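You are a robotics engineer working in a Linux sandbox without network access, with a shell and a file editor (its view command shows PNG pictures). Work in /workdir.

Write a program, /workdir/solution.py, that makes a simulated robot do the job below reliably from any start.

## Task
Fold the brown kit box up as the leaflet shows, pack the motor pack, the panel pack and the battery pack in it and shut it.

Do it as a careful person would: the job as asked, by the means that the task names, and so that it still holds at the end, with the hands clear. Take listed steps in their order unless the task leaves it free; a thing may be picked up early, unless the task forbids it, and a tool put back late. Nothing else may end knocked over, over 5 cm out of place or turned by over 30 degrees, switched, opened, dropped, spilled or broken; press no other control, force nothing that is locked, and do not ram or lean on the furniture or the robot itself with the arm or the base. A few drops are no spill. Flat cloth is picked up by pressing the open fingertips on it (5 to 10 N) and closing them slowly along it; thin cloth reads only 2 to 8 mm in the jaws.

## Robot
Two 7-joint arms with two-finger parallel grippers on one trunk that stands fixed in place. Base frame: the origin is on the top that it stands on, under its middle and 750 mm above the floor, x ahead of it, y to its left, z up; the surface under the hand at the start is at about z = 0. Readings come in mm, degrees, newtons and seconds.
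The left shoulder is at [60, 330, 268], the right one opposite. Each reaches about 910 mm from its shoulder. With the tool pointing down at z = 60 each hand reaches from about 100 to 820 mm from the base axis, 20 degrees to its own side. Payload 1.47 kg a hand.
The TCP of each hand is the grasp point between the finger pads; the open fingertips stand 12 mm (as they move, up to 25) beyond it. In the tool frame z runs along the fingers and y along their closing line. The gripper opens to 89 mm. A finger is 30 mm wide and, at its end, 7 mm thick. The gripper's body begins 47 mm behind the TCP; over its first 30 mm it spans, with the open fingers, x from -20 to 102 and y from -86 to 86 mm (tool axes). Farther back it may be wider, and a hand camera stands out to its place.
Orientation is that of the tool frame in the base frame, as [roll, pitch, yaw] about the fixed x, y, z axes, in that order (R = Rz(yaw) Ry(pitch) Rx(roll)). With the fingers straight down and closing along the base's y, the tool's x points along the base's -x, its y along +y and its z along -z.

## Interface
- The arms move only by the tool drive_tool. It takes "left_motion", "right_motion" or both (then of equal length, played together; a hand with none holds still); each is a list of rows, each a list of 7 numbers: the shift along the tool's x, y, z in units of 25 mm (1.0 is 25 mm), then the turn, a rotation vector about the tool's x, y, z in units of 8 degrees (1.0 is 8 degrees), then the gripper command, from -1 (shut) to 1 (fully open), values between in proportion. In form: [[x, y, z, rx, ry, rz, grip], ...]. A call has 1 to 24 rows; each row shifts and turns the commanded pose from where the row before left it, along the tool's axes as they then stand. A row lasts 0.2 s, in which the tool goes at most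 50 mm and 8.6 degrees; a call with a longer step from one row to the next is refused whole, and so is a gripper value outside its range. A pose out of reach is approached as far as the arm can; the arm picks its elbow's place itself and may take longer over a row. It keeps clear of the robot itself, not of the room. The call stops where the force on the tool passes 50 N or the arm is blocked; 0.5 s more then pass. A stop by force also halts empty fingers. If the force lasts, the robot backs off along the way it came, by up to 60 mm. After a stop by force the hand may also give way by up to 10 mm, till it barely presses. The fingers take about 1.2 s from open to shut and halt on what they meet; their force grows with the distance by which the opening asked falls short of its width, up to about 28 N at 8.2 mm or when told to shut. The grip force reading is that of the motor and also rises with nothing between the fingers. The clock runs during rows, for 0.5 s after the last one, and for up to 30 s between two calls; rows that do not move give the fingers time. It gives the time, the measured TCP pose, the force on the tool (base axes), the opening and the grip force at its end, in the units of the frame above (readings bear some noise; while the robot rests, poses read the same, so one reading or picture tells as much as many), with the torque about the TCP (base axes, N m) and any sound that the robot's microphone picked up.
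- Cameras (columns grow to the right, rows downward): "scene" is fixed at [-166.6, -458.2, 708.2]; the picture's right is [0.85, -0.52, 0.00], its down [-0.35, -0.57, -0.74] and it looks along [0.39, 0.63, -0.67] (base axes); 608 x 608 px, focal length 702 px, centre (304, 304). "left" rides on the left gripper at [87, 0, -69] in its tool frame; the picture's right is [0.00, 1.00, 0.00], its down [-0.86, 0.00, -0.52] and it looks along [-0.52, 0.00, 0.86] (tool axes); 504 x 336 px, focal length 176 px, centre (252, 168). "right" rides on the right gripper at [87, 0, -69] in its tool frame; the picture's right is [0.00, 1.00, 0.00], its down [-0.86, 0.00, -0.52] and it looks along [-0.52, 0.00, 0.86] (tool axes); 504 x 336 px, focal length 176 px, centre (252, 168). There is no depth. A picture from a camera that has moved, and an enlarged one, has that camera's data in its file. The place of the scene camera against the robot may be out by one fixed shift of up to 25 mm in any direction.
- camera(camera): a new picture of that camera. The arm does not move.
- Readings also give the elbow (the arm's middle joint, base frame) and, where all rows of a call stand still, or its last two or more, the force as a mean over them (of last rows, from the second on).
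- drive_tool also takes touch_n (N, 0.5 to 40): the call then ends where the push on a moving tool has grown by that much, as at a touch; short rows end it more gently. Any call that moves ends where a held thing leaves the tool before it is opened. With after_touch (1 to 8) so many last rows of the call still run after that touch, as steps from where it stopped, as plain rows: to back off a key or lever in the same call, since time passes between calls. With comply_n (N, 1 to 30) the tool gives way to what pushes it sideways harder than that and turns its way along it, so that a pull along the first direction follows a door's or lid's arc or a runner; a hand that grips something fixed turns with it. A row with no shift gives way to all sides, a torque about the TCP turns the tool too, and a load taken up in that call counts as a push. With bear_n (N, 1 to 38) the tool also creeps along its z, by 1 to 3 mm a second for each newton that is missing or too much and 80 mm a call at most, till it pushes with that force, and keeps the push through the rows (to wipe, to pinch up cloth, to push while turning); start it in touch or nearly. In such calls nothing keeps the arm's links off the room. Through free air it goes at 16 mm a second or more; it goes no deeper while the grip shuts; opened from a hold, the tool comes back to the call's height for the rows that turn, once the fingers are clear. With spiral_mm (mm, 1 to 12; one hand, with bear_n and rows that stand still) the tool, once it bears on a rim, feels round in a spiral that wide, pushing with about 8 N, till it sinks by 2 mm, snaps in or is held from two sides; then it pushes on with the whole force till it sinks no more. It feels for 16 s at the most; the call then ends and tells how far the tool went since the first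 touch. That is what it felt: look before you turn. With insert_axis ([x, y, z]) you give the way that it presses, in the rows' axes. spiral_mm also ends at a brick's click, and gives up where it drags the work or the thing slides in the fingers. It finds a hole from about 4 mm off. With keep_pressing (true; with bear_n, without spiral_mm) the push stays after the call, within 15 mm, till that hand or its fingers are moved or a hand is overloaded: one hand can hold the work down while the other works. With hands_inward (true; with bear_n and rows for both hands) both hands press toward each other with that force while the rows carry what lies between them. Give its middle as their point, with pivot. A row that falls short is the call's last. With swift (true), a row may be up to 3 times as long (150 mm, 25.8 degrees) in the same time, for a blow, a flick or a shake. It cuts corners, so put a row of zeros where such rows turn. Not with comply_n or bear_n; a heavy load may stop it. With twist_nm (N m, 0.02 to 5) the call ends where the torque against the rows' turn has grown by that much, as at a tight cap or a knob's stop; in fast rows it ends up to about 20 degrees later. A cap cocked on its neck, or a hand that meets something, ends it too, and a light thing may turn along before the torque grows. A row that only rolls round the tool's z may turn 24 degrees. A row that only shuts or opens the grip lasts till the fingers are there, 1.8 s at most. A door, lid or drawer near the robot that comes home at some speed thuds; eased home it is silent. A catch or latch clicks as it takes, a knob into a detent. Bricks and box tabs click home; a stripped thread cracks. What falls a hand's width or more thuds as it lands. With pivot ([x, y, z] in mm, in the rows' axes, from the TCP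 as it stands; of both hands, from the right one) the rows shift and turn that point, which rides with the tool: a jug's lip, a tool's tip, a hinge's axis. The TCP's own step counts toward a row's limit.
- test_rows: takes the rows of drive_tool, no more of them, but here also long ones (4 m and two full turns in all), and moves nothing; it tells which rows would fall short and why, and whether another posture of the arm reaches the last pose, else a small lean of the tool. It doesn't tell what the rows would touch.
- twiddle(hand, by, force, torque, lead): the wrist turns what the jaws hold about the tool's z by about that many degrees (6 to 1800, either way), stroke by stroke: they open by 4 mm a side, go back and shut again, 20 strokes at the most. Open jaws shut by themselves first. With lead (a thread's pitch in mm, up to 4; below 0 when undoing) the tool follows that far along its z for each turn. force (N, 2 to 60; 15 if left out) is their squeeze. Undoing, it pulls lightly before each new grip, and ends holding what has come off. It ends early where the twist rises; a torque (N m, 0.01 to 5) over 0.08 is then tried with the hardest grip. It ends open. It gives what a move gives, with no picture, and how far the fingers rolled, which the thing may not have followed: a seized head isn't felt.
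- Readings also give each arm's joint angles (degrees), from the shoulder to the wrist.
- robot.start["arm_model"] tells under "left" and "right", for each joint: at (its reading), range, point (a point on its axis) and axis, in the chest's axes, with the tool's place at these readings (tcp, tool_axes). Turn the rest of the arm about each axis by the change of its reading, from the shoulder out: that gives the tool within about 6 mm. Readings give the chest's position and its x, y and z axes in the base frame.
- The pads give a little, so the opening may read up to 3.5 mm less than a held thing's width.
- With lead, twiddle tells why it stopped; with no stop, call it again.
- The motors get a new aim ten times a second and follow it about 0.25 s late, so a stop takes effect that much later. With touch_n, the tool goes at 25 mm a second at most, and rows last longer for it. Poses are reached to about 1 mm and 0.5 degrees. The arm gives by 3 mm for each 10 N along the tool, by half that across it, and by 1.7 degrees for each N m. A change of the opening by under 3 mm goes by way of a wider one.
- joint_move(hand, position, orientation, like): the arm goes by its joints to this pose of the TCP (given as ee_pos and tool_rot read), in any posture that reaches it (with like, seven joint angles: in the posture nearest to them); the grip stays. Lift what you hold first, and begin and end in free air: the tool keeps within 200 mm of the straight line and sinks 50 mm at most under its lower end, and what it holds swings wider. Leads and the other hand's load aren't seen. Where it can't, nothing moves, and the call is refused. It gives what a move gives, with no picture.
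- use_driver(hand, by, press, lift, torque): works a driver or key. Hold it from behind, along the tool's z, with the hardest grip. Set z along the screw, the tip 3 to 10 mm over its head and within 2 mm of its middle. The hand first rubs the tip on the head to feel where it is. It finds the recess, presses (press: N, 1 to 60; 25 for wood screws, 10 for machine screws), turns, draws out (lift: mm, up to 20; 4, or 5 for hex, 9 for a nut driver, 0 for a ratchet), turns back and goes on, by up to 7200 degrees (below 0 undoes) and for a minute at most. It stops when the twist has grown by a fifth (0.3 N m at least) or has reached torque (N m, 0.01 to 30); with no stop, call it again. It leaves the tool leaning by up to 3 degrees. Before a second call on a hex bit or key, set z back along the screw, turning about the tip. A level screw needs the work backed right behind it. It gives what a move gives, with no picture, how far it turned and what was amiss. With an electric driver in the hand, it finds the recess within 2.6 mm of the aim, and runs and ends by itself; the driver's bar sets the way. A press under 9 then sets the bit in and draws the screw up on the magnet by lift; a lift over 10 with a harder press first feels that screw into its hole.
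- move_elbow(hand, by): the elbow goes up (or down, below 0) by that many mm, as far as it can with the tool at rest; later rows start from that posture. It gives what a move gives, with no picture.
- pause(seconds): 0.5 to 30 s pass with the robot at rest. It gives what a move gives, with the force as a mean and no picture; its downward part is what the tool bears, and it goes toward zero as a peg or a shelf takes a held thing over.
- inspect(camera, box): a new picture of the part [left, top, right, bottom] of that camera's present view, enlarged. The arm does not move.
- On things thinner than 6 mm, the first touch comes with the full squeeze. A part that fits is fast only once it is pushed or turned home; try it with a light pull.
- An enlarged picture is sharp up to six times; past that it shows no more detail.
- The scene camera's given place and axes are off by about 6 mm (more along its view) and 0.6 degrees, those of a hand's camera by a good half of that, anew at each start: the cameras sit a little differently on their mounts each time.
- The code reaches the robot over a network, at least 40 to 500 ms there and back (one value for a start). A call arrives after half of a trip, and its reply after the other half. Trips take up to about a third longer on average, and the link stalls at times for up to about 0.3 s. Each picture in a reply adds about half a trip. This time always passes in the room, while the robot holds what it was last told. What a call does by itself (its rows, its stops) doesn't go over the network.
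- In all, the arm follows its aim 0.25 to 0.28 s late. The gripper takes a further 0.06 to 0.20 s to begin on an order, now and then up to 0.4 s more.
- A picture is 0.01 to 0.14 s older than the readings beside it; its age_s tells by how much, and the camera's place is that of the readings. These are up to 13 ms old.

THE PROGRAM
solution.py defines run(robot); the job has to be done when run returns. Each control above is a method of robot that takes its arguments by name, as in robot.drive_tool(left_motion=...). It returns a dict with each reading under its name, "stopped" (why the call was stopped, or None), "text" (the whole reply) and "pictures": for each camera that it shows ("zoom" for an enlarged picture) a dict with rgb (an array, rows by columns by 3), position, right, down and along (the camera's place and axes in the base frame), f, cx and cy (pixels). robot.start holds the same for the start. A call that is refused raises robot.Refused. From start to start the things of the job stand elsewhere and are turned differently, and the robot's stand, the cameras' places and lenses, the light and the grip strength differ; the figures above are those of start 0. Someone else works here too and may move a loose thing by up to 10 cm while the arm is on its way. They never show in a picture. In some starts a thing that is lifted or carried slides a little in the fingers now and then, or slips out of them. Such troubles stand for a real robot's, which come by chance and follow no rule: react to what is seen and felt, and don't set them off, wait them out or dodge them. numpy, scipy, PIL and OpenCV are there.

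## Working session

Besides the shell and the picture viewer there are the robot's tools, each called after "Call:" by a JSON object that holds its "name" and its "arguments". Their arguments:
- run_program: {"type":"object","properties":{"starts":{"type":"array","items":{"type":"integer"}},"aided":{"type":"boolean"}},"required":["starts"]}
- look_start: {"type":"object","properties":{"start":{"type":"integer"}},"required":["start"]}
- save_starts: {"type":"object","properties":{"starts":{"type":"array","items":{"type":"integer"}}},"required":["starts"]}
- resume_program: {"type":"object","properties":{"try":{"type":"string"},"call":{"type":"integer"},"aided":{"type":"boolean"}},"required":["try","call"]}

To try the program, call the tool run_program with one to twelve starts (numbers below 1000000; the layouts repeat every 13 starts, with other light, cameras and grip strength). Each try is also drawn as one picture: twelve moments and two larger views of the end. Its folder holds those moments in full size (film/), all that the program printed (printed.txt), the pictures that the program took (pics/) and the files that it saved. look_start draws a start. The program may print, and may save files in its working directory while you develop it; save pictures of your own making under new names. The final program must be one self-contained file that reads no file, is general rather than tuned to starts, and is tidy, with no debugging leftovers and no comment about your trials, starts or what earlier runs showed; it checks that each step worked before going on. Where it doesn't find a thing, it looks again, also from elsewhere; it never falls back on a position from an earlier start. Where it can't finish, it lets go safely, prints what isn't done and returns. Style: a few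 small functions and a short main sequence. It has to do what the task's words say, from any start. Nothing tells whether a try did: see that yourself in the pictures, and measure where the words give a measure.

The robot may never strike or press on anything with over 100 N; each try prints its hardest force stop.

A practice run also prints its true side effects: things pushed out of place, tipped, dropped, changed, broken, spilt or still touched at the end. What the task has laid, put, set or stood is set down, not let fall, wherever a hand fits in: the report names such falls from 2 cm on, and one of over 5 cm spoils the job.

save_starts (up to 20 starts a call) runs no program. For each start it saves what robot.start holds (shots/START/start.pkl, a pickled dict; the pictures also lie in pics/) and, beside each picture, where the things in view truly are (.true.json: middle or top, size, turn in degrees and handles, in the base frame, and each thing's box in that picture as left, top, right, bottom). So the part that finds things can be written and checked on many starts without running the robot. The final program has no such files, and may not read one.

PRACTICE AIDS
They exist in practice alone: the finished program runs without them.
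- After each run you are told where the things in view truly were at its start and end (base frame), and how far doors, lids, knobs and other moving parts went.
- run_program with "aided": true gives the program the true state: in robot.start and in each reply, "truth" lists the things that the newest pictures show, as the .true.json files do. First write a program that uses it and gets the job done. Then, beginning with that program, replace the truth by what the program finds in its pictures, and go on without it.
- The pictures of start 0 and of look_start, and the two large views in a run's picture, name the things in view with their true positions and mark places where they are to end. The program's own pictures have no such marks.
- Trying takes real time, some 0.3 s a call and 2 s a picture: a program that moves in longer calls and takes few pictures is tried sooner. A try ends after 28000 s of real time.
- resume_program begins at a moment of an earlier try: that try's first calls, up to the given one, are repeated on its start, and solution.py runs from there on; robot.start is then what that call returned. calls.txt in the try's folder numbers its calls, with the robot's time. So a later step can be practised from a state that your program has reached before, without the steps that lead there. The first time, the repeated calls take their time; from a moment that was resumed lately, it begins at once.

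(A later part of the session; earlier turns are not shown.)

```bash
cd /workdir; cat dev/base.py dev/dbg.py dev/dbg2.py
```

```text
PARK, PARK_JOINTS = (290, 330, 330), (60, -50, -40, 130, -30, 90, 45)
LOOK_JOINTS = (62, -5, 12, 125, -5, 45, -10)


def up(pose, height):
    return shifted(pose, Z * height)


def jaws(pose, opening):
    return pose[0], pose[1], opening


def about(pose, point, axis, degrees):
    swing = turn(axis, degrees)
    return point + swing @ (pose[0] - point), swing @ pose[1], pose[2]


def poke(point, normal, axes):
    """The pose in which the shut fingers touch a panel at a point; normal points at them."""
    half = axes[:, :2] @ (vec(15, 7) * np.clip(5 * normal @ axes[:, :2], -1, 1))
    return at_tip(point + half, axes, 0)


def bench(rig, point, axes, opening=0):
    """A pose given in the (mirrored) base frame, in the box's frame."""
    return rig.frame.into(Frame(mirror=rig.frame.mirror).out(at_tip(vec(*point), axes, opening)))


def spot(rig, x, y, yaw):
    return Frame(x, y * rig.frame.mirror, yaw * rig.frame.mirror, rig.frame.mirror)


def wrap(degrees):
    return (degrees + 180) % 360 - 180


def azimuth(v):
    return np.degrees(np.arctan2(v[1], v[0]))


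def arm_base(rig, hand):
    return rig.frame.axes.T @ (vec(60, 330 if rig.side[hand] == 'left' else -330, 0) - rig.frame.origin)


def route(rig, hand, pose):
    """Poses that swing round the arm's base to a pose, and never turn the camera past that base."""
    base, ahead = arm_base(rig, hand), azimuth(rig.frame.axes.T @ X)

    def polar(p, r, _):
        bearing = wrap(azimuth(p - base) - ahead) + ahead
        camera = wrap(azimuth(r[:, 0] - r[:, 2] * r[2, 0] / r[2, 2]) - bearing) + bearing
        return vec(bearing, np.hypot(*(p - base)[:2]), p[2], camera, *np.degrees(np.arctan(r[:2, 2] / r[2, 2])))
    a, b = polar(*rig.goal(hand)), polar(*pose)
    n = int(max(abs(b - a)[[0, 3]]) // 25) + 1
    return [(base + vec(r * cos(bearing), r * sin(bearing), z), tool(X, lean_x, lean_y, camera), pose[2])
            for bearing, r, z, camera, lean_x, lean_y in np.linspace(a, b, n + 1)[1:]]


def travel(rig, hand, pose):
    rig.move(**{hand: route(rig, hand, pose)})


def approach(rig, hand, pose, clear=60, then=()):
    """Sets the jaws, goes over the pose and comes straight down on it."""
    here = jaws(rig.goal(hand), pose[2])
    rig.move(**{hand: [here, *route(rig, hand, up(pose, max(clear, here[0][2] - pose[0][2]))), pose, *then]})


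def hover(rig, hand, pose, height):
    """Stops over a pose, to see that the box has stayed where it was."""
    approach(rig, hand, up(pose, height), 0)
    look(rig)


def lean_on(rig, hand, way, force, stiffness):
    """Pushes that way till the push is that hard."""
    for _ in range(7):
        push = -rig.force(hand) @ way
        if push > force - 1.5:
            st(rig, 'lean', hand, 1)
            return
        step = max(1, (force - push) / stiffness)
        rig.press(hand, way * step)
        stiffness = np.clip((-rig.force(hand) @ way - push) / step, 2.2, 6)
    if -rig.force(hand) @ way < force / 2:
        raise Failed('the card gives way')


def hold(rig, hand, point, axes, force=23, against=0 * Z):
    """Presses the card down with the shut fingertips, braced against a coming push."""
    pose = at_tip(vec(*point), axes, 0)
    hover(rig, hand, pose, 62)
    rig.move(**{hand: [up(pose, 13)]})
    if rig.move(options={'touch_n': 3}, **{hand: [up(pose, -6)]}):
        raise Failed('there is nothing to hold down')
    for _ in range(7):
        wrong = rig.force(hand) - force * (Z + 0.3 * against)
        if abs(wrong).max() < 2.5:
            break
        rig.press(hand, wrong / vec(2.8, 2.8, 4.5))
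    st(rig, 'hold', hand, 1)


def let_go(rig, hand, height=90):
    """Takes the load off without dragging the card, and rises."""
    here = jaws(rig.pose(hand), rig.goal(hand)[2])
    rig.move(**{hand: [here, up(here, 3), up(here, 25), up(here, height)]})


def pinch(rig, hand, point, axes, opening=50, clear=70, layers=1):
    pose = at_tip(vec(*point), axes, 0)
    hover(rig, hand, jaws(pose, opening), clear)
    rig.move(**{hand: [jaws(pose, opening), pose, pose, pose]})
    st(rig, 'pinched', hand, 1)
    check_card(rig, hand, layers)


def check_card(rig, hand, layers=1):
    if not 3 * layers - 2 < rig.pose(hand)[2] < 3 * layers + 5:
        raise Failed('the jaws missed the card')


def unpinch(rig, hand, opening=40, height=80):
    pose = jaws(rig.goal(hand), opening)
    rig.move(**{hand: [pose, pose, up(pose, height)]})


def go_home(rig):
    """N out of the way; F over the box, where its camera sees all of it."""
    homes = {'N': (bench(rig, PARK, tool(X), WIDE), PARK_JOINTS),
             'F': (bench(rig, (np.clip(rig.frame.origin[0], 130, 190), 70, 220), tool(Y, 0, -18), WIDE), LOOK_JOINTS)}
    if (rig.frame.axes @ (rig.goal('F')[0] - rig.goal('N')[0]))[0] > 30:
        rig.move(F=[up(rig.goal('F'), max(0, 160 - rig.goal('F')[0][2]))])
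        make_room(rig)
    for hand, (home, joints) in homes.items():
        here = rig.goal(hand)
        if np.linalg.norm(here[0] - home[0]) > 20 or abs(here[1] - home[1]).max() > 0.2:
            here = up(here, max(0, home[0][2] - 100 - here[0][2]))
            rig.move(**{hand: [here]})
            travel(rig, hand, home)
        st(rig, 'home', hand, 1)
        if abs(rig.joints(hand) - joints).max() > 30:
            rig.swing(hand, home, joints)
            st(rig, 'reset', hand, 1)


def make_room(rig):
    travel(rig, 'F', bench(rig, (275, -230, 230), tool(X), WIDE))


def back_off(rig):
    """Eases off whatever the hands hold or press, and lifts them clear."""
    rig.carrying = False
    for hand in 'NF':
        here = rig.pose(hand)
        if here[0][2] < 200:
            loose = jaws(here, min(WIDE, here[2] + 12))
            for pose in (loose, shifted(loose, -20 * here[1][:, 2]), shifted(loose, -80 * here[1][:, 2])):
                with suppress(Failed):
                    rig.move(step=10, **{hand: [pose, pose]})


class Panel:
    """A panel that lies flat; the pad of the outer finger lifts it by its free edge."""

    def __init__(self, rig, hand, name, hinge, out, length, camera, lean=(0, 0)):
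        self.rig, self.hand, self.hinge, self.out, self.length = rig, hand, hinge, out, length
        self.angle, self.high, self.off = rig.angle[name], 0, 0
        self.axes = lambda outward: tool(camera, *(outward * out[:2] + lean))

    def go(self, *poses, **more):
        self.rig.move(**{self.hand: list(poses)}, **more)

    def point(self, angle, r):
        return self.hinge + self.out * (r * cos(angle) + 1.5 * sin(angle)) + Z * (r * sin(angle) - 1.5 * cos(angle))

    def edge(self, angle, inward=0, down=0, opening=45):
        return at_tip(self.point(angle, self.length) - self.out * inward - Z * down, self.axes(5), opening, self.out)

    def face(self, angle, opening=24):
        return at_tip(self.point(angle, self.length - 11), self.axes(15), opening, self.out)

    def catch(self):
        """Presses the pad against the edge, just over the table. Gives how far it aims past the edge; 0 if there is none."""
        rig, hand, edge = self.rig, self.hand, self.edge
        corner = 15 * abs(self.axes(5)[2, 0])
        approach(rig, hand, edge(0, -8, -corner - 8), 50, [edge(0, -8, -corner - 3), edge(0, -8, 2 - corner)])
        st(rig, 'table', hand, 1)
        self.high = max(rig.pose(hand)[0][2] - edge(0)[0][2], corner - 0.4)
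        for down in (0, 1):
            self.go(edge(0, -8, down - self.high), edge(0, 7, down - self.high), step=4)
            st(rig, 'swept', hand)
            if rig.force(hand) @ self.out > 2.5 + down:
                lean_on(rig, hand, -self.out, 14.5, 2.2)
                self.settle(0, 1.5)
                log('  high %.1f off %.1f more %.1f' % (self.high, self.off, (edge(0)[0] - rig.goal(hand)[0]) @ self.out))
                return (edge(0)[0] - rig.goal(hand)[0]) @ self.out
            log('no edge')
            self.go(edge(0, 5, -self.high - 5), edge(0, -8, -self.high - 5))
        return 0

    def settle(self, angle, give):
        """Corrects the crease's place by where the pad has met the edge."""
        self.off = (self.edge(angle)[0] - self.rig.pose(self.hand)[0]) @ self.out - give
        self.hinge = self.hinge - self.out * self.off

    def crack(self, past):
        """Lifts the edge by friction till the crease gives and the panel stays off the table."""
        edge, high = self.edge, self.high
        for angles in (range(6, 31, 6), (36, 42)):
            self.go(*[edge(a, past, -high) for a in angles])
            st(self.rig, 'first', self.hand)
            if self.rig.force(self.hand) @ self.out < 4:
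                raise Failed('the edge slipped off the pad')
            if (edge(angles[-1])[0] - self.rig.pose(self.hand)[0]) @ self.out > 1:
                break
        self.settle(angles[-1], 3)
        log('  off %.1f' % self.off)
        self.go(edge(angles[-1], -2), edge(15, -4, -high), edge(10, -5, -high), edge(10, -5, min(7, self.length * sin(10)) - high))
        st(self.rig, 'released', self.hand)

    def fold(self, top=162, force=0):
        """Folds it well past upright, since it springs back about half the way."""
        if self.angle > 25:
            approach(self.rig, self.hand, self.edge(12, -3, 3, 80))
        elif past := self.catch():
            self.crack(past)
        self.go(*[self.edge(a, 2.5, np.interp(a, [12, 30, 50, 80], [7 - self.high, 7, 7, 11]), 45 if a < 55 else 34) for a in np.arange(12, 81, 6)],
                *[self.face(a) for a in [*range(90, top, 8), top, top]])
        st(self.rig, 'folded', self.hand, 1)
        if force:
            lean_on(self.rig, self.hand, -Z, force, 2.6)
        self.go(*[self.face(a) for a in range(top - 12, 70, -12)], self.face(70, 40), up(self.face(70, 40), 1.4 * self.length))
        st(self.rig, 'left', self.hand)


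def fold_ear(rig, hand, side, end, axes, start=None, z=14):
    """Sweeps an ear round till it lies along its side wall; axes gives the tool's axes at an angle."""
    def at(angle, off=0):
        along, normal = vec(-side * sin(angle), end * cos(angle), 0), vec(side * cos(angle), end * sin(angle), 0)
        return poke(vec(side * 98, end * 68.2, z) + along * np.interp(angle, [20, 60], [30, 38]) + normal * (1.5 + off),
                    normal, axes(angle))
    start = start or [at(0, 18)]
    approach(rig, hand, start[0], 55)
    rig.move(step=10, **{hand: [*start, at(0)]})
    st(rig, 'beside', hand, 1)
    rig.move(**{hand: [at(a) for a in [*range(10, 61, 10), *range(72, 150, 12), 152, 152]]})
    st(rig, 'ear in', hand, 1)
    rig.move(**{hand: [*[at(a) for a in range(135, 55, -15)], up(at(60), 55)]})
    st(rig, 'ear out', hand)
import json
np.set_printoptions(precision=1, suppress=True, linewidth=220)
_log=open('log.txt','w'); _looks=open('looks.jsonl','w')
def log(*a):
    _log.write(' '.join(str(x) for x in a)+'\n'); _log.flush()
_seen={}; _last=['']
def truth(rig):
    T={t['name'].replace('brown kit box ',''):t for t in rig.robot.truth}; _seen.update(T); return T
def true_angles(rig,T):
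    m=1 if cos(_seen['brown kit box']['yaw'])>0 else -1; A={}
    for n,t in T.items():
        if 'now' in t:
            w=n.replace('lid wing','wing').replace('lid flap','flap').split()
            if w[0] in('left','right'): w[0]='far' if (w[0]=='right')==(m>0) else 'near'
            A[' '.join(w)]=t['now']
    return A
def angles(rig):
    T=truth(rig); m=rig.frame.mirror
    if 'brown kit box' not in _seen: return ''
    A=true_angles(rig,_seen); old=getattr(rig,'_A',{}); rig._A={**old}
    s=''
    for n,a in sorted(A.items()):
        if abs(a-old.get(n,0))>2.5:
            s+=f" {''.join(x[0] for x in n.split()) if ' ' in n else n}{'g' if 'wing' in n else ''}={a:.0f}"; rig._A[n]=a
    if 'brown kit box' in T:
        t=T['brown kit box']; c=rig.frame.axes.T@(vec(*t['centre'])-rig.frame.origin); dy=wrap(t['yaw']-rig.frame.yaw-(180 if m<0 else 0))
        s+=f" box{np.round(c).astype(int)} {dy*m:.0f}"+(f" t{t['tilt']}" if t['tilt'] else '')
    return s
def st(rig,tag,hands='NF',j=False):
    if tag=='home' and j==1 and rig.pose(hands)[0][2]>200: return
    s=''
    if tag=='state': rig._A={}
    for h in hands:
        p=rig.pose(h); s+=f" {h}{p[0]} e{p[0]-rig.goal(h)[0]} F{np.round(rig.force(h)).astype(int)} o{p[2]:.0f}"
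        if j: s+=f" j{np.round(rig.joints(h)).astype(int)}"
    log(tag,f"{rig.reply['time']:.0f}s",s,angles(rig))
def record(rig,tag,pics,**more):
    import inspect
    truth(rig)
    _looks.write(json.dumps(dict(tag=tag,by=[f.function for f in inspect.stack()[3:8]],time=rig.reply['time'],mirror=rig.frame.mirror,truth=_seen,
        pics={k:[float(v) for v in p['position']] for k,p in pics.items()},**more))+'\n'); _looks.flush()
class Count:
    def __init__(s,r,n=0): s.r=r; s.n=n; s.start=r.start; s.Refused=r.Refused; s.truth=r.start.get('truth',[])
    def __getattr__(s,k):
        f=getattr(s.r,k)
        def g(**a):
            s.n+=1
            r=f(**a); s.truth=r.get('truth',[]); _seen.update({t['name'].replace('brown kit box ',''):t for t in s.truth})
            for l in r.get('text','').split('\n') if k not in('camera','inspect','test_rows') else []:
                if l and not l.startswith(('stops so','time','left_','right_','chest','left joints','right joints','head pan')) and 'changed by as much' not in l: log('   !',s.n,l.replace('; the commanded pose is now the measured one','')[:200])
            return r
        return g
_init=Rig.__init__
Rig.__init__=lambda s,r:_init(s,Count(r))


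_snap,_recognise,_find_packs=snap,recognise,find_packs
def snap(rig,hand):
    v=_snap(rig,hand); record(rig,'snap',{rig.side[hand]:v.picture},angle={k:float(a) for k,a in rig.angle.items()},frame=[*map(float,rig.frame.origin[:2]),float(rig.frame.yaw)]); return v
def short(n): return (''.join(x[0] for x in n.split()) if ' ' in n else n)+('g' if 'wing' in n else '')
def recognise(rig,views,frames,expected):
    import inspect
    old=rig.frame; ok=_recognise(rig,views,frames,expected); f=rig.frame; s=''; A={}; by=inspect.stack()[1].function
    if 'brown kit box' in _seen:
        t=_seen['brown kit box']; e=f.axes.T@(f.origin-t['centre']); dy=wrap(f.yaw-t['yaw']+(180 if f.mirror<0 else 0))
        s=f"err{e[:2]} {dy:.1f}"+(' BIGERR' if (np.hypot(*e[:2])>3.5 or abs(dy)>1.5) and by!='find_blank' else ''); A=true_angles(rig,_seen)
    log('  see',by,ok,s,'moved',(old.axes.T@(f.origin-old.origin))[:2],' '.join(f"{short(n)}={rig.angle[n]:.0f}/{A.get(n,0):.0f}" for n in expected))
    return ok
def find_packs(rig,names=PACKS):
    P=_find_packs(rig,names); s=''
    for name,p in P.items():
        s+=f" | {name[:3]} {np.round(p.bottom).astype(int)} y{p.yaw:.0f} h{p.size[2]:.0f} s{p.score:.2f}"
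        if name in _seen:
            t=_seen[name]; c=rig.frame.axes.T@(vec(*t['centre'])-rig.frame.origin)
            s+=f" err{np.round(p.bottom+Z*p.size[2]/2-c).astype(int)} {(azimuth(rig.frame.axes@p.axes[:,0])-t['yaw']+90)%180-90:.0f}"+(f" tilt{t['tilt']}" if t['tilt'] else '')
    log('  packs',s); return P

_find_blank=find_blank
def find_blank(rig):
    _find_blank(rig); c=_seen['brown kit box']['centre']
    k=int(np.argmin([np.hypot(c[0]-x,c[1]-y)+abs(wrap(w-_seen['brown kit box']['yaw'])) for x,y,w in((163,152,0),(180,150,-16),(164,-141,-12),(174,145,-12),(152,-148,-22),(175,171,-4),(120,182,175),(70,-152,-177),(151,-144,-176),(195,-161,161),(73,-180,-172),(158,107,7),(99,-163,20))]))
    rig.k=k
    print(k)
```

```bash
cd /workdir; cat dev/tray.py dev/lid.py; cat dev/x2.py dev/x3.py dev/bx.sh dev/mk.sh dev/sum.sh
```

```text
FLAT, TRAY, EARS, LID, PACKING = (108, 146, 0), (188, 148, 7), (185, 58, 0), (162, -20, 0), (186, 56, -2)
ROLLED = {'front wall': 89, 'wall top': 87, 'inner wall': 92, 'far side': 90, 'near side': 90, 'far front ear': 90, 'near front ear': 90}
SHUT = {'back wall': 89, 'lid': 92, 'flap': 86}
BACK = vec(0, 71.7, 1.5)         # on the crease between floor and back wall


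def drag_blank(rig, way):
    """Slides the flat blank with a finger on its floor."""
    far = np.linalg.norm(way)
    way = way / far * min(1.15 * far + 3, 190)
    point = np.clip(bench(rig, (135, 60, 0), tool(X))[0] - way, (-70, -50, 3), (70, 50, 3))
    hold(rig, 'F', point, tool(Y, 0, 14 * max(0, unit(way)[1])), 10)
    here, askew = rig.goal('F'), np.clip(wrap(rig.frame.yaw) * rig.frame.mirror, -far / 6, far / 6)
    rig.move(step=6, F=[shifted(about(here, point, Z, -askew), way)])
    st(rig, 'dragged', 'F')
    let_go(rig, 'F', 60)


def carry(rig, to):
    """Slides the box by a wall; toward the packs' board its front is lifted on the way."""
    hand, tilt = 'F', 6 * (to == LID)
    if rig.angle['near side'] < 45:
        pinch(rig, hand, (96.3, 0, 14), tool(Y), 60)
    elif rig.angle['back wall'] > 18:
        pinch(rig, hand, (20, -68, 30), tool(X), 36, layers=3)
    else:
        hand = 'N'
        make_room(rig)
        pinch(rig, hand, (96.3, 38, 14), tool(-Y), 34)
    here, new = rig.goal(hand), spot(rig, *to)
    raised = about(here, BACK, X, -tilt)
    rig.move(step=15, **{hand: [raised, rig.frame.into(new.out(raised)), rig.frame.into(new.out(here))]})
    rig.frame, rig.angle['floor'] = new, tilt / 4
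    st(rig, 'carried', hand, 1)
    unpinch(rig, hand, 36, 90)


def bring(rig, place):
    """Gets the box to the place where the next step has room."""
    for _ in range(6):
        there = spot(rig, *place)
        way = rig.frame.axes.T @ (there.origin - rig.frame.origin)
        flat = rig.angle['far side'] < 45
        log('bring', way, wrap(there.yaw - rig.frame.yaw))
        if np.linalg.norm(way) < (13 if place == FLAT else 9) and (place == FLAT or abs(wrap(there.yaw - rig.frame.yaw)) < 5):
            return
        if flat:
            attempt(rig, drag_blank, way)
        else:
            attempt(rig, carry, place)
        look_round(rig)
    raise Failed('the box does not slide to its place')


def check_side(rig, side):
    look(rig, {side + ' side': 74, side + ' front ear': -11, side + ' back ear': -11})
    if rig.angle[side + ' side'] < 55:
        raise Failed(f'the {side} side does not stand')


def far_side(rig):
    yaw = wrap(rig.frame.yaw) * rig.frame.mirror
    point, axes, _ = bench(rig, (44, 112, 120), tool(-X, -6, -10, min(yaw, 0)))
    travel(rig, 'F', bench(rig, (250, 0, 180), tool(Y), 45))
    rig.swing('N', bench(rig, (330, 330, 330), tool(-Y)), [0, -20, 0, 120, 0, 70, -90])
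    rig.move(N=[bench(rig, (220, 170, 226), tool(-X, spin=45)), (point, axes, 0)])
    hold(rig, 'N', (*(point + axes[:, 2] * tip_length(0))[:2], 3), axes, against=-X)
    if rig.angle['far side'] < 55:
        Panel(rig, 'F', 'far side', vec(96.3, -10, 1.5), X, 48.7, Y).fold()
        check_side(rig, 'far')
    fold_ear(rig, 'F', 1, -1, lambda a: tool(Y, 8), [at_tip(vec(139, -110, 14), tool(Y, 8), 0)])
    let_go(rig, 'N', 120)
    rig.move(F=[bench(rig, (250, 0, 180), tool(Y), 45)])
    rig.move(N=[bench(rig, (220, 170, 226), tool(-X, spin=45)), bench(rig, (330, 330, 330), tool(-Y))])


def near_side(rig):
    make_room(rig)
    hold(rig, 'N', (55, 5, 3), tool(X, 10, spin=20), against=X)
    travel(rig, 'F', at_tip(vec(-30, -150, 130), tool(Y), 45))
    rig.move(F=[at_tip(vec(-90, -40, 120), tool(Y), 45)])
    if rig.angle['near side'] < 55:
        Panel(rig, 'F', 'near side', vec(-96.3, -5, 1.5), -X, 48.7, Y).fold()
        check_side(rig, 'near')
    fold_ear(rig, 'F', -1, -1, lambda a: tool(Y, np.interp(a, [60, 110], [-12, 6]), np.interp(a, [25, 45, 65, 80], [20, 10, 2, 0])),
             [at_tip(vec(*p), tool(Y, -12, 20), 0) for p in ((-130, -75, 45), (-122, -78, 14), (-114, -100, 14))])
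    let_go(rig, 'N')


def front_wall(rig):
    travel(rig, 'F', at_tip(vec(55, -160, 120), tool(-X), 45))
    hold(rig, 'N', (66, 42, 3), tool(X, 8), against=Y)
    inner = Panel(rig, 'F', 'inner wall', vec(55, -126.3, 1.5), -Y, 48.7, -X)
    past = inner.catch()

    def edge(angle, r, wall=0):
        slope = lambda a: vec(0, -cos(a), sin(a))
        return vec(55, inner.off - 71.5, 1.5) + 47.8 * slope(wall) + 7 * slope((angle + wall) / 2) + r * slope(angle)

    def pad(angle, r, down=0, opening=45):
        return at_tip(edge(angle, r) - Z * down, tool(-X, 0, -5), opening, -Y)

    def grip(wall, opening=0):
        return jaws(at_tip(edge(90, 24, wall), tool(-X), 0), opening)
    if past:
        rig.move(F=[pad(a, 48.7 - past * np.interp(a, [20, 65], [1, .55]), 1.5) for a in (5, 12, 22, 33, 44, 55, 66)])
        st(rig, 'curled', 'F')
        rig.move(F=[pad(50, 56), pad(30, 56), pad(0, 56, -2)])
        st(rig, 'released', 'F')
    rig.move(F=[pad(a, 47.5, np.interp(a, [50, 80], [9, 16]), np.interp(a, [50, 80], [45, 20])) for a in np.arange(14, 91, 7.6)])
    rig.move(F=[grip(0)] * 3)
    st(rig, 'pinched', 'F')
    check_card(rig, 'F')
    rig.move(F=[grip(a) for a in range(8, 89, 8)])
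    st(rig, 'up', 'F')
    rig.move(F=[grip(75), grip(60), grip(60, 40), shifted(grip(60, 40), vec(0, -15, 70))])
    st(rig, 'back', 'F')
    let_go(rig, 'N')


def roll_wall(rig):
    if rig.clicks and rig.angle['front wall'] > 78:
        return
    travel(rig, 'F', at_tip(vec(-36, -150, 160), tool(Y), 0))
    pinch(rig, 'N', (96.3, 35, 14), tool(Y))

    def go(tag, *steps, step=10):
        rig.move(step=step, F=[at_tip(vec(-36, y - 15, z), tool(Y, lean), opening, X) for y, z, opening, lean in steps])
        st(rig, tag, 'F')
    go('before', (-165, 130, 0, 0), (-165, 55, 0, 0), step=40)
    go('up', (-110, 58, 0, 0), (-80, 64, 0, 0), (-62, 65, 20, 0), step=12)
    go('astride', *[(-60, 64, 89, 0)] * 3, (-59, 62, 89, -16))
    go('side in', (-58, 61, 80, -17), (-58, 60, 72, -18), (-58, 59, 65, -18))
    go('press', (-55, 56, 64, -16), (-52, 52, 63, -13), (-51, 48, 63, -11), step=2)
    unpinch(rig, 'N', 30, 70)
    lock_tabs(rig)
    unpinch(rig, 'N', 30, 80)
    rig.move(F=[up(rig.goal('F'), 14)])
    unpinch(rig, 'F', 89, 70)
    st(rig, 'locked', '')


def lock_tabs(rig):

    def astride(y, z, gap=2):
        return at_tip(vec(55, y, z), tool(X), y + 73 + gap, Y)

    def on_wall(angle, r, gap=2):
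        return astride(-65 + r * sin(angle) - 1.5 * cos(angle), 50 + r * cos(angle) + 1.5 * sin(angle), gap)
    travel(rig, 'N', up(on_wall(80, 38, 10), 70))
    rig.angle.update(ROLLED)
    look(rig, {'wall top': 40, 'inner wall': 46})
    lean_on(rig, 'F', -Z, 24, 2.6)
    pressing = rig.goal('F')
    for _ in range(3):
        approach(rig, 'N', on_wall(80, 38, 10), 50)
        rig.move(step=5, N=[on_wall(a, r) for a, r in ((100, 38), (115, 38), (130, 38), (140, 39))])
        rig.move(step=3, N=[astride(-40, 14), astride(-40, 5.5), *[astride(-46, 5.5, 0)] * 2])
        st(rig, 'roll')
        eased = jaws(up(rig.pose('F'), 3), pressing[2])
        rig.move(F=[eased])
        rig.move(step=3, N=[astride(-54, 6.5, 0), astride(-62, 8, 0)])
        st(rig, 'deep')
        if rig.pose('N')[2] < 34:
            break
        rig.move(F=[pressing])   # the inner wall's edge has caught on the pad
        unpinch(rig, 'N', 70, 50)
        st(rig, 'AGAIN roll')
    pose, rig.clicks = rig.goal('N'), 0
    for loose in (9.5, 8, 11, 6.5, 9.5, 8, 5):
        rig.move(N=[jaws(pose, 0), *[jaws(up(pose, 2), 0)] * 3])
        st(rig, 'squeezed')
        home = rig.pose('N')[2] < 12
        rig.move(N=[*[jaws(up(pose, 2), loose)] * 3, jaws(pose, loose)])
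        st(rig, 'loose')
        if not home:
            continue
        lean_on(rig, 'F', -Z, 28, 2.6)
        if rig.clicks >= 2:
            return
        rig.move(F=[eased])
    raise Failed('the tabs do not click')


def squeeze_ear(rig, hand, side, axes):
    """Pinches a back ear flat against its side wall, so that it stays turned in."""
    def at(angle, opening):
        point = vec(side * (96.3 - 38 * sin(angle) + 1.5 * cos(angle)), 83.2 + 38 * cos(angle) + 1.5 * sin(angle), 14)
        return at_tip(point, axes, opening, -side * X)
    arc = [at(55, 44), at(75, 44), at(95, 44), at(115, 42), at(135, 34), at(155, 23)]
    shut = at_tip(vec(side * 94, 46, 14), axes, 0)
    approach(rig, hand, arc[0], 55)
    st(rig, 'behind', hand, 1)
    rig.move(step=10, **{hand: [*arc, shut, shut, shut]})
    st(rig, 'squeezed', hand, 1)
    check_card(rig, hand, 2)
    rig.angle['far back ear' if side > 0 else 'near back ear'] = 92
    rig.move(step=10, **{hand: [jaws(shut, 23), *arc[::-1], up(arc[0], 60)]})
    st(rig, 'left', hand)


def back_ears(rig):
    hold(rig, 'F', (-50, -25, 3), tool(Y, 0, -5), 15)
    fold_ear(rig, 'N', 1, 1, lambda a: tool(-Y), z=16)
    squeeze_ear(rig, 'N', 1, tool(-Y))
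    pinch(rig, 'N', (96.3, 38, 14), tool(-Y), 34)
    let_go(rig, 'F', 110)
    fold_ear(rig, 'F', -1, 1, lambda a: tool(Y, 0, np.interp(a, [30, 80], [-12, 0])), z=16)
    squeeze_ear(rig, 'F', -1, tool(Y, 0, -8))
    unpinch(rig, 'N', 34, 90)
def near_wing(rig):
    make_room(rig)
    hold(rig, 'N', (60, 186, 3), tool(X, 8), against=X)
    travel(rig, 'F', at_tip(vec(-50, 0, 130), tool(Y, 0, -15), 45))
    rig.move(F=[at_tip(vec(*point), tool(Y, 0, -15), 45) for point in ((-90, 110, 100), (-115, 150, 60))])
    Panel(rig, 'F', 'near wing', vec(-92, 188, 1.5), -X, 40, Y, (0, -15)).fold(178, 10)
    rig.move(F=[shifted(rig.goal('F'), vec(0, -60, 20))])
    let_go(rig, 'N')


def far_wing(rig):
    hold(rig, 'F', (-55, 186, 3), tool(-X, -5), against=-X)
    Panel(rig, 'N', 'far wing', vec(92, 190, 1.5), X, 40, -Y).fold(178, 10)
    let_go(rig, 'F')


def fold_flap(rig):
    hold(rig, 'F', (40, 132, 3), tool(X, 0, -8), against=-Y)
    Panel(rig, 'N', 'flap', vec(58, 252.6, 1.5), Y, 39.9, X, (12, 0)).fold(108)
    let_go(rig, 'F')


def slope(angle):
    return vec(0, cos(angle), sin(angle))


def lid_point(angle, r, off=1.5):
    """A point on the lid's outer face; the back wall takes the first 90 degrees."""
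    return BACK + 48.2 * slope(min(angle, 90)) + r * slope(angle) + off * slope(angle - 90) + X * 50


def back_wall(rig):
    """Lifts the lid by its flap till the back wall stands against the ears, and lets it spring back."""
    def at(angle):
        grip = about(at_tip(vec(58, 252.6, 14), tool(X, 12), 0), vec(0, 252.6, 1.5), X, max(0, angle - 54))
        return shifted(grip, 180.9 * (slope(angle) - Y) + Z * np.clip(angle - first, 0, 8))
    first = int(max(0, rig.angle['back wall'] + 0.73 * rig.angle['lid']))
    if first > 24:
        return
    hold(rig, 'F', (-40, -25, 3), tool(X, 0, -5), 15)
    pinch(rig, 'N', vec(58, 71.7, 14) + 180.9 * slope(first), tool(X, 12), 70, 60)
    rig.move(step=20, N=[at(a) for a in [*range(first + 5, 96, 5), *[96] * 8]])
    st(rig, 'lifted', 'NF')
    rig.move(N=[at(a) for a in range(92, 35, -8)])
    unpinch(rig, 'N', 50, 60)
    st(rig, 'let go', 'N')
    let_go(rig, 'F')


def behind_lid(angle):
    """N's shut fingers behind the lid's free edge."""
    down = np.interp(angle, [30, 45, 90], [9, 12, 34])
    return at_tip(lid_point(angle, 132.7) - Z * down, tool(X, np.interp(angle, [50, 80], [12, 4])), 0, -Y, 7)


def on_lid(angle, r=50):
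    """N's shut fingers on the lid, at r from its crease."""
    lean = min(22, angle - 90, max(0, 178 - angle))
    deep = np.interp(angle, [150, 165], [0, 1.5])
    return at_tip(lid_point(angle, r, 1.5 - deep), tool(X, 6, lean), 0, -Y, 7)


def on_flap(angle, flap, r):
    """F's shut fingers on the flap, at r from its crease."""
    point = lid_point(angle, 132.7, 0) + r * slope(angle + flap) + 1.5 * slope(angle + flap - 90)
    return at_tip(point - 5 * X, tool(-X, 0, -23), 0, Y, 7)


def swing_lid(rig):
    """N swings the lid over till its wings are in the box. F, leaning clear of the flap, stops the box sliding."""
    brace = poke(vec(48, -73, 26), -Y, tool(-X, 20, -45))
    hover(rig, 'F', shifted(brace, -10 * Y), 70)
    rig.move(F=[shifted(brace, -10 * Y), brace])
    st(rig, 'braced', 'F', 1)
    if rig.angle['lid'] < 30:
        first = int(np.clip(rig.angle['back wall'] - 6, 15, 30))
        approach(rig, 'N', shifted(behind_lid(first), Y * 20), 70)
        st(rig, 'behind', 'N', 1)
        rig.move(step=15, N=[behind_lid(a) for a in [*range(first, 90, 6), 90]])
        st(rig, 'upright')
        rig.move(step=15, N=[on_lid(a, np.interp(a, [90, 114], [98, 50])) for a in range(96, 145, 4)])
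    else:                        # a creased lid gives way before the back wall does, unless it is pushed low down
        approach(rig, 'N', at_tip(vec(50, 200, 57), tool(X, 12), 0), 150)
        st(rig, 'behind', 'N', 1)
        rig.move(step=8, N=[on_lid(140, 15)])
        st(rig, 'wall up')
        rig.move(step=6, N=[on_lid(144)])
    rig.angle.update({'back wall': 51, 'lid': 42})
    st(rig, 'over', 'NF', 1)
    rig.move(F=[shifted(brace, -18 * Y), shifted(on_flap(154, 30, 23), vec(0, -45, 8))])
    st(rig, 'F gone', 'NF', 1)


def tuck_flap(rig):
    """F turns the flap in behind the front wall while N lowers the lid. F slides toward the
    crease as it pushes: that lifts the lid against N, whose friction keeps the box in place."""
    rig.move(step=10, N=[on_lid(149), on_lid(154)])
    rig.move(F=[up(on_flap(154, 25, 33), 6)])
    st(rig, '154', 'NF', 1)
    for angle, flap, r in ((154, 55, 32), (154, 80, 28), (155, 106, 23), (160, 108, 23), (164, 105, 23), (167, 99, 23)):
        rig.move(step=6, N=[on_lid(angle)], F=[on_flap(angle, flap, r)])
        st(rig, f'{angle} {flap}')
    rig.move(step=15, F=[shifted(rig.goal('F'), vec(0, y, z)) for y, z in ((-12, 4), (-45, 35))])
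    st(rig, 'F off')


def shut_lid(rig):
    swing_lid(rig)
    tuck_flap(rig)
    rig.move(step=3, N=[on_lid(172), on_lid(178)])
    st(rig, '177', 'N')
    let_go(rig, 'N')

def setup(robot):
    rig=Rig(robot); truth(rig)
    for c in('left','right'): rig.robot.camera(camera=c)
    t=_seen['brown kit box']; m=1 if cos(t['yaw'])>0 else -1
    rig.frame=Frame(t['centre'][0],t['centre'][1],wrap(t['yaw']-(180 if m<0 else 0)),m)
    rig.side={'N':'left','F':'right'} if m>0 else {'N':'right','F':'left'}
    rig.angle.update(true_angles(rig,_seen)); st(rig,'state',j=1)
    return rig
def pic(rig,tag,*cams):
    from PIL import Image
    for c in cams:
        if c=='zoom':
            p=rig.robot.start['pictures']['scene'] if 'scene' in rig.robot.start['pictures'] else None
            if not hasattr(rig,'sc'): rig.sc=rig.robot.camera(camera='scene')['pictures']['scene']
            p=rig.sc; d=rig.frame.origin+Z*80-p['position']; u=p['cx']+p['f']*(d@p['right'])/(d@p['along']); v=p['cy']+p['f']*(d@p['down'])/(d@p['along']); k=p['f']*190/(d@p['along'])
            r=rig.robot.inspect(camera='scene',box=[int(np.clip(x,0,608)) for x in(u-k,v-k,u+k,v+k)])['pictures']['zoom']
        else: r=rig.robot.camera(camera=rig.side[c])['pictures'][rig.side[c]]
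        Image.fromarray(r['rgb']).save(f'p_{tag}_{c}.png')
    for n in('lid','flap','back wall'): log('     ',n,_seen[n].get('now'),rig.frame.axes.T@(vec(*_seen[n]['centre'])-rig.frame.origin))
def look(rig,expected=None): pass
def tp(rig,n):
    rig.robot.camera(camera=rig.side['F']); t=_seen[n]; return Pack(rig.frame.axes.T@(vec(*t['centre'])-rig.frame.origin)-Z*PACKS[n][0][2]/2, azimuth(rig.frame.axes.T@turn(Z,t['yaw'])@X), vec(*PACKS[n][0]))
def run(robot):
    rig=Rig(robot); find_blank(rig); make_room(rig); n='motor pack'
    p=tp(rig,n); axes=grip_for(rig,p,p.bottom+1000*X)[0][1]
    for o in (0,40):
        side=None
        for k,h in enumerate((3,7,10,13,17,22,26)):
            p=tp(rig,n); side=p.axes[:,1]*np.sign(p.axes[:,1]@(p.bottom-tp(rig,'panel pack').bottom))
            if k%2: side=-side
            if side@(p.bottom-tp(rig,'panel pack').bottom)<0 and (o or h>9): side=-side
            at=lambda d,z=0:at_tip(p.bottom+side*(20+o/2+d)+Z*(28-h+z),axes,o)
            fly(rig,at(19,60)); rig.move(F=[at(19)]); rig.move(step=3,F=[at(4),at(4)]); q=rig.pose('F'); rig.move(F=[at(15),at(15,60)])
            p2=tp(rig,n); print(o,h,'thickness',round((q[0]-p2.bottom)@side-20-q[2]/2,1),'o',q[2],end=' | ')
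            if h in(13,26):
                g=grip_for(rig,p2,p2.bottom+1000*X)[0]; top=at_tip(p2.bottom+Z*28,axes,0); rig.move(F=[up(top,40),up(top,5)]); rig.move(options={'touch_n':2},F=[up(top,-9)]); rig.move(step=4,options={'bear_n':5},F=[shifted(rig.goal('F'),side*16)]); let_go(rig,'F',60)
#!/bin/bash
cd /workdir; dev/mk.sh dev/rig.py dev/dbg.py dev/see.py dev/base.py dev/look.py dev/tray.py dev/lid.py dev/packs.py dev/main.py dev/dbg2.py dev/x2.py ${1:-dev/x3.py}
#!/bin/bash
cd /workdir; cat "$@" > solution.py; python3 -m py_compile solution.py
#!/bin/bash
cd /workdir; for d in $(ls -d runs/$1*| sort -V); do echo "## $d $(grep '====' $d/log.txt | tail -1)"; grep -B1 -A1 -E 'FAILED|TROUBLE|AGAIN' $d/log.txt | grep -v '^--' | grep -v '^   !' | sed 's/ e\[[^]]*\]//g; s/  */ /g' | cut -c1-${2:-240} | head -${3:-8}; grep -q Traceback $d/printed.txt && tail -4 $d/printed.txt; grep -A1 'shut_lid done' $d/log.txt | tail -1; done; date
```

```bash
cd /workdir; mkdir -p dev/old/v078; cp dev/{rig,see,base,look,tray,lid,packs,main,dbg,dbg2,drop}.py dev/old/v078/; ls shots | head -40 | tr '\n' ' '; ls runs/076_start117; cat dev/lay.py | head -30; cat /tmp/d.py
```

```text
0 1 10 11 12 2 3 4 5 6 7 8 9 calls.txt
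film
film.png
log.txt
looks.jsonl
pics
printed.txt
solution.py
import json,glob,numpy as np,cv2,pickle
from PIL import Image,ImageDraw
W=Image.new('RGB',(5*330,3*470),'white')
sizes=set()
for s in range(13):
    T={}
    for f in glob.glob(f'shots/{s}/pics/*.true.json'):
        d=json.load(open(f)); d=d if isinstance(d,list) else d.get('things',d)
        for t in d: T[t['name']]=t
    b=T['brown kit box']; m=1 if np.cos(np.radians(b['yaw']))>0 else -1
    im=Image.new('RGB',(330,470),'white'); D=ImageDraw.Draw(im); k=.36
    P=lambda x,y:(110+x*k,210-m*y*k)
    out=[]
    for n,t in T.items():
        if 'size' not in t or 'centre' not in t: continue
        c=t['centre']; a=np.radians(t.get('yaw',0)); w,h=t['size'][0]/2,t['size'][1]/2
        if 'kit box' in n or 'pack' in n: sizes.add((n,tuple(t['size'])))
        pts=[P(c[0]+u*np.cos(a)-v*np.sin(a),c[1]+u*np.sin(a)+v*np.cos(a)) for u,v in((-w,-h),(w,-h),(w,h),(-w,h))]
        col={'mot':'red','pan':'blue','bat':'green','pac':'orange','bro':'brown'}.get(n[:3],'gray')
        D.polygon(pts,outline=col)
        if col=='gray': D.text(P(*c[:2]),n[:12],fill='gray')
        if 'pack' in n: out.append(f"{n[:3]}({c[0]:.0f},{m*c[1]:.0f},{m*t['yaw']:.0f})")
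    for x,y,r in((0,0,50),(60,330,63),(60,-330,63)):
        u,v=P(x,y); D.ellipse((u-r*k,v-r*k,u+r*k,v+r*k),outline='black')
    D.rectangle((*P(172-98,m*(-20+72)),*P(172+98,m*(-20-72))),outline='magenta')
    D.text((3,3),str(s),fill='black'); W.paste(im,((s%5)*330,(s//5)*470))
    print(s,m,' '.join(sorted(out)),[n for n in T if 'kit box' not in n and 'pack' not in n])
W.save('/tmp/m.png'); print(sorted(sizes))
import re,glob,sys
for d in sorted(glob.glob(f'/workdir/runs/{sys.argv[1]}_start*')):
    L=open(d+'/log.txt').read().split('\n'); out=[]
    for i,l in enumerate(L):
        if l.startswith('DROP'):
            j=next((k for k in range(i,len(L)) if ' spare ' in L[k]),None)
            if j is None: continue
            n=L[j][:3]; m=re.search(n+r' \[([^]]*)\] y(\S+) h(\d+) s(\S+) err\[([^]]*)\] (\S+)( tilt\d+)?',L[j-1]); seq=''
            for l2 in L[j:]:
                if l2.startswith('DROP') or l2.startswith('down'): seq+=' OK'; break
                if l2.startswith('nudge '): seq+='n'
                if 'TROUBLE transfer' in l2: seq+='x'
                if 'TROUBLE pack_box' in l2: seq+='|'
            out.append(f"  {n} [{' '.join(m[1].split())}] y{m[2]} h{m[3]}{m[7] or ''} s{m[4]} e[{' '.join(m[5].split())}] {seq[:22]}")
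    print(d[-3:]); print('\n'.join(out))
```

```bash
cd /workdir; python3 dev/lay.py 2>&1 | cut -c1-220 | head -13
```

```text
0 1 mot(318,-121,127) pac(252,-162,122) pan(252,-162,118) ['box leaflet']
1 1 bat(223,-200,25) mot(270,-349,22) pac(247,-274,17) pan(247,-274,13) ['box leaflet']
2 1 bat(215,-490,-49) mot(84,-575,-52) pac(149,-532,-57) pan(149,-532,-61) ['box leaflet', 'yellow t-shirt', 'blue tray']
3 1 bat(342,-111,-60) mot(197,-169,-63) pac(270,-140,-68) pan(270,-140,-72) ['box leaflet']
4 1 bat(62,-521,109) mot(215,-491,106) pac(138,-506,101) pan(138,-506,97) ['box leaflet', 'yellow t-shirt', 'blue tray']
5 1 bat(40,-186,92) mot(196,-201,89) pac(118,-193,84) pan(118,-193,80) ['box leaflet']
6 -1 bat(62,-629,-54) mot(173,-520,-51) pac(117,-574,-46) pan(117,-574,-42) ['yellow t-shirt', 'blue tray']
7 -1 bat(62,-164,-108) mot(216,-192,-105) pan(139,-178,-96) []
8 -1 bat(191,-114,175) mot(200,-269,178) pac(195,-191,-177) pan(195,-191,-173) []
9 -1 bat(55,-197,-97) mot(211,-194,-94) pac(133,-195,-89) pan(133,-195,-85) []
10 -1 bat(171,-228,-2) mot(155,-72,1) pac(163,-150,6) pan(163,-150,10) []
11 1 bat(245,-163,-75) mot(90,-182,-78) pac(167,-173,-83) pan(167,-173,-87) ['box leaflet']
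12 1 bat(242,-502,69) mot(378,-578,66) pac(310,-540,61) pan(310,-540,57) ['box leaflet', 'yellow t-shirt', 'blue tray']
```

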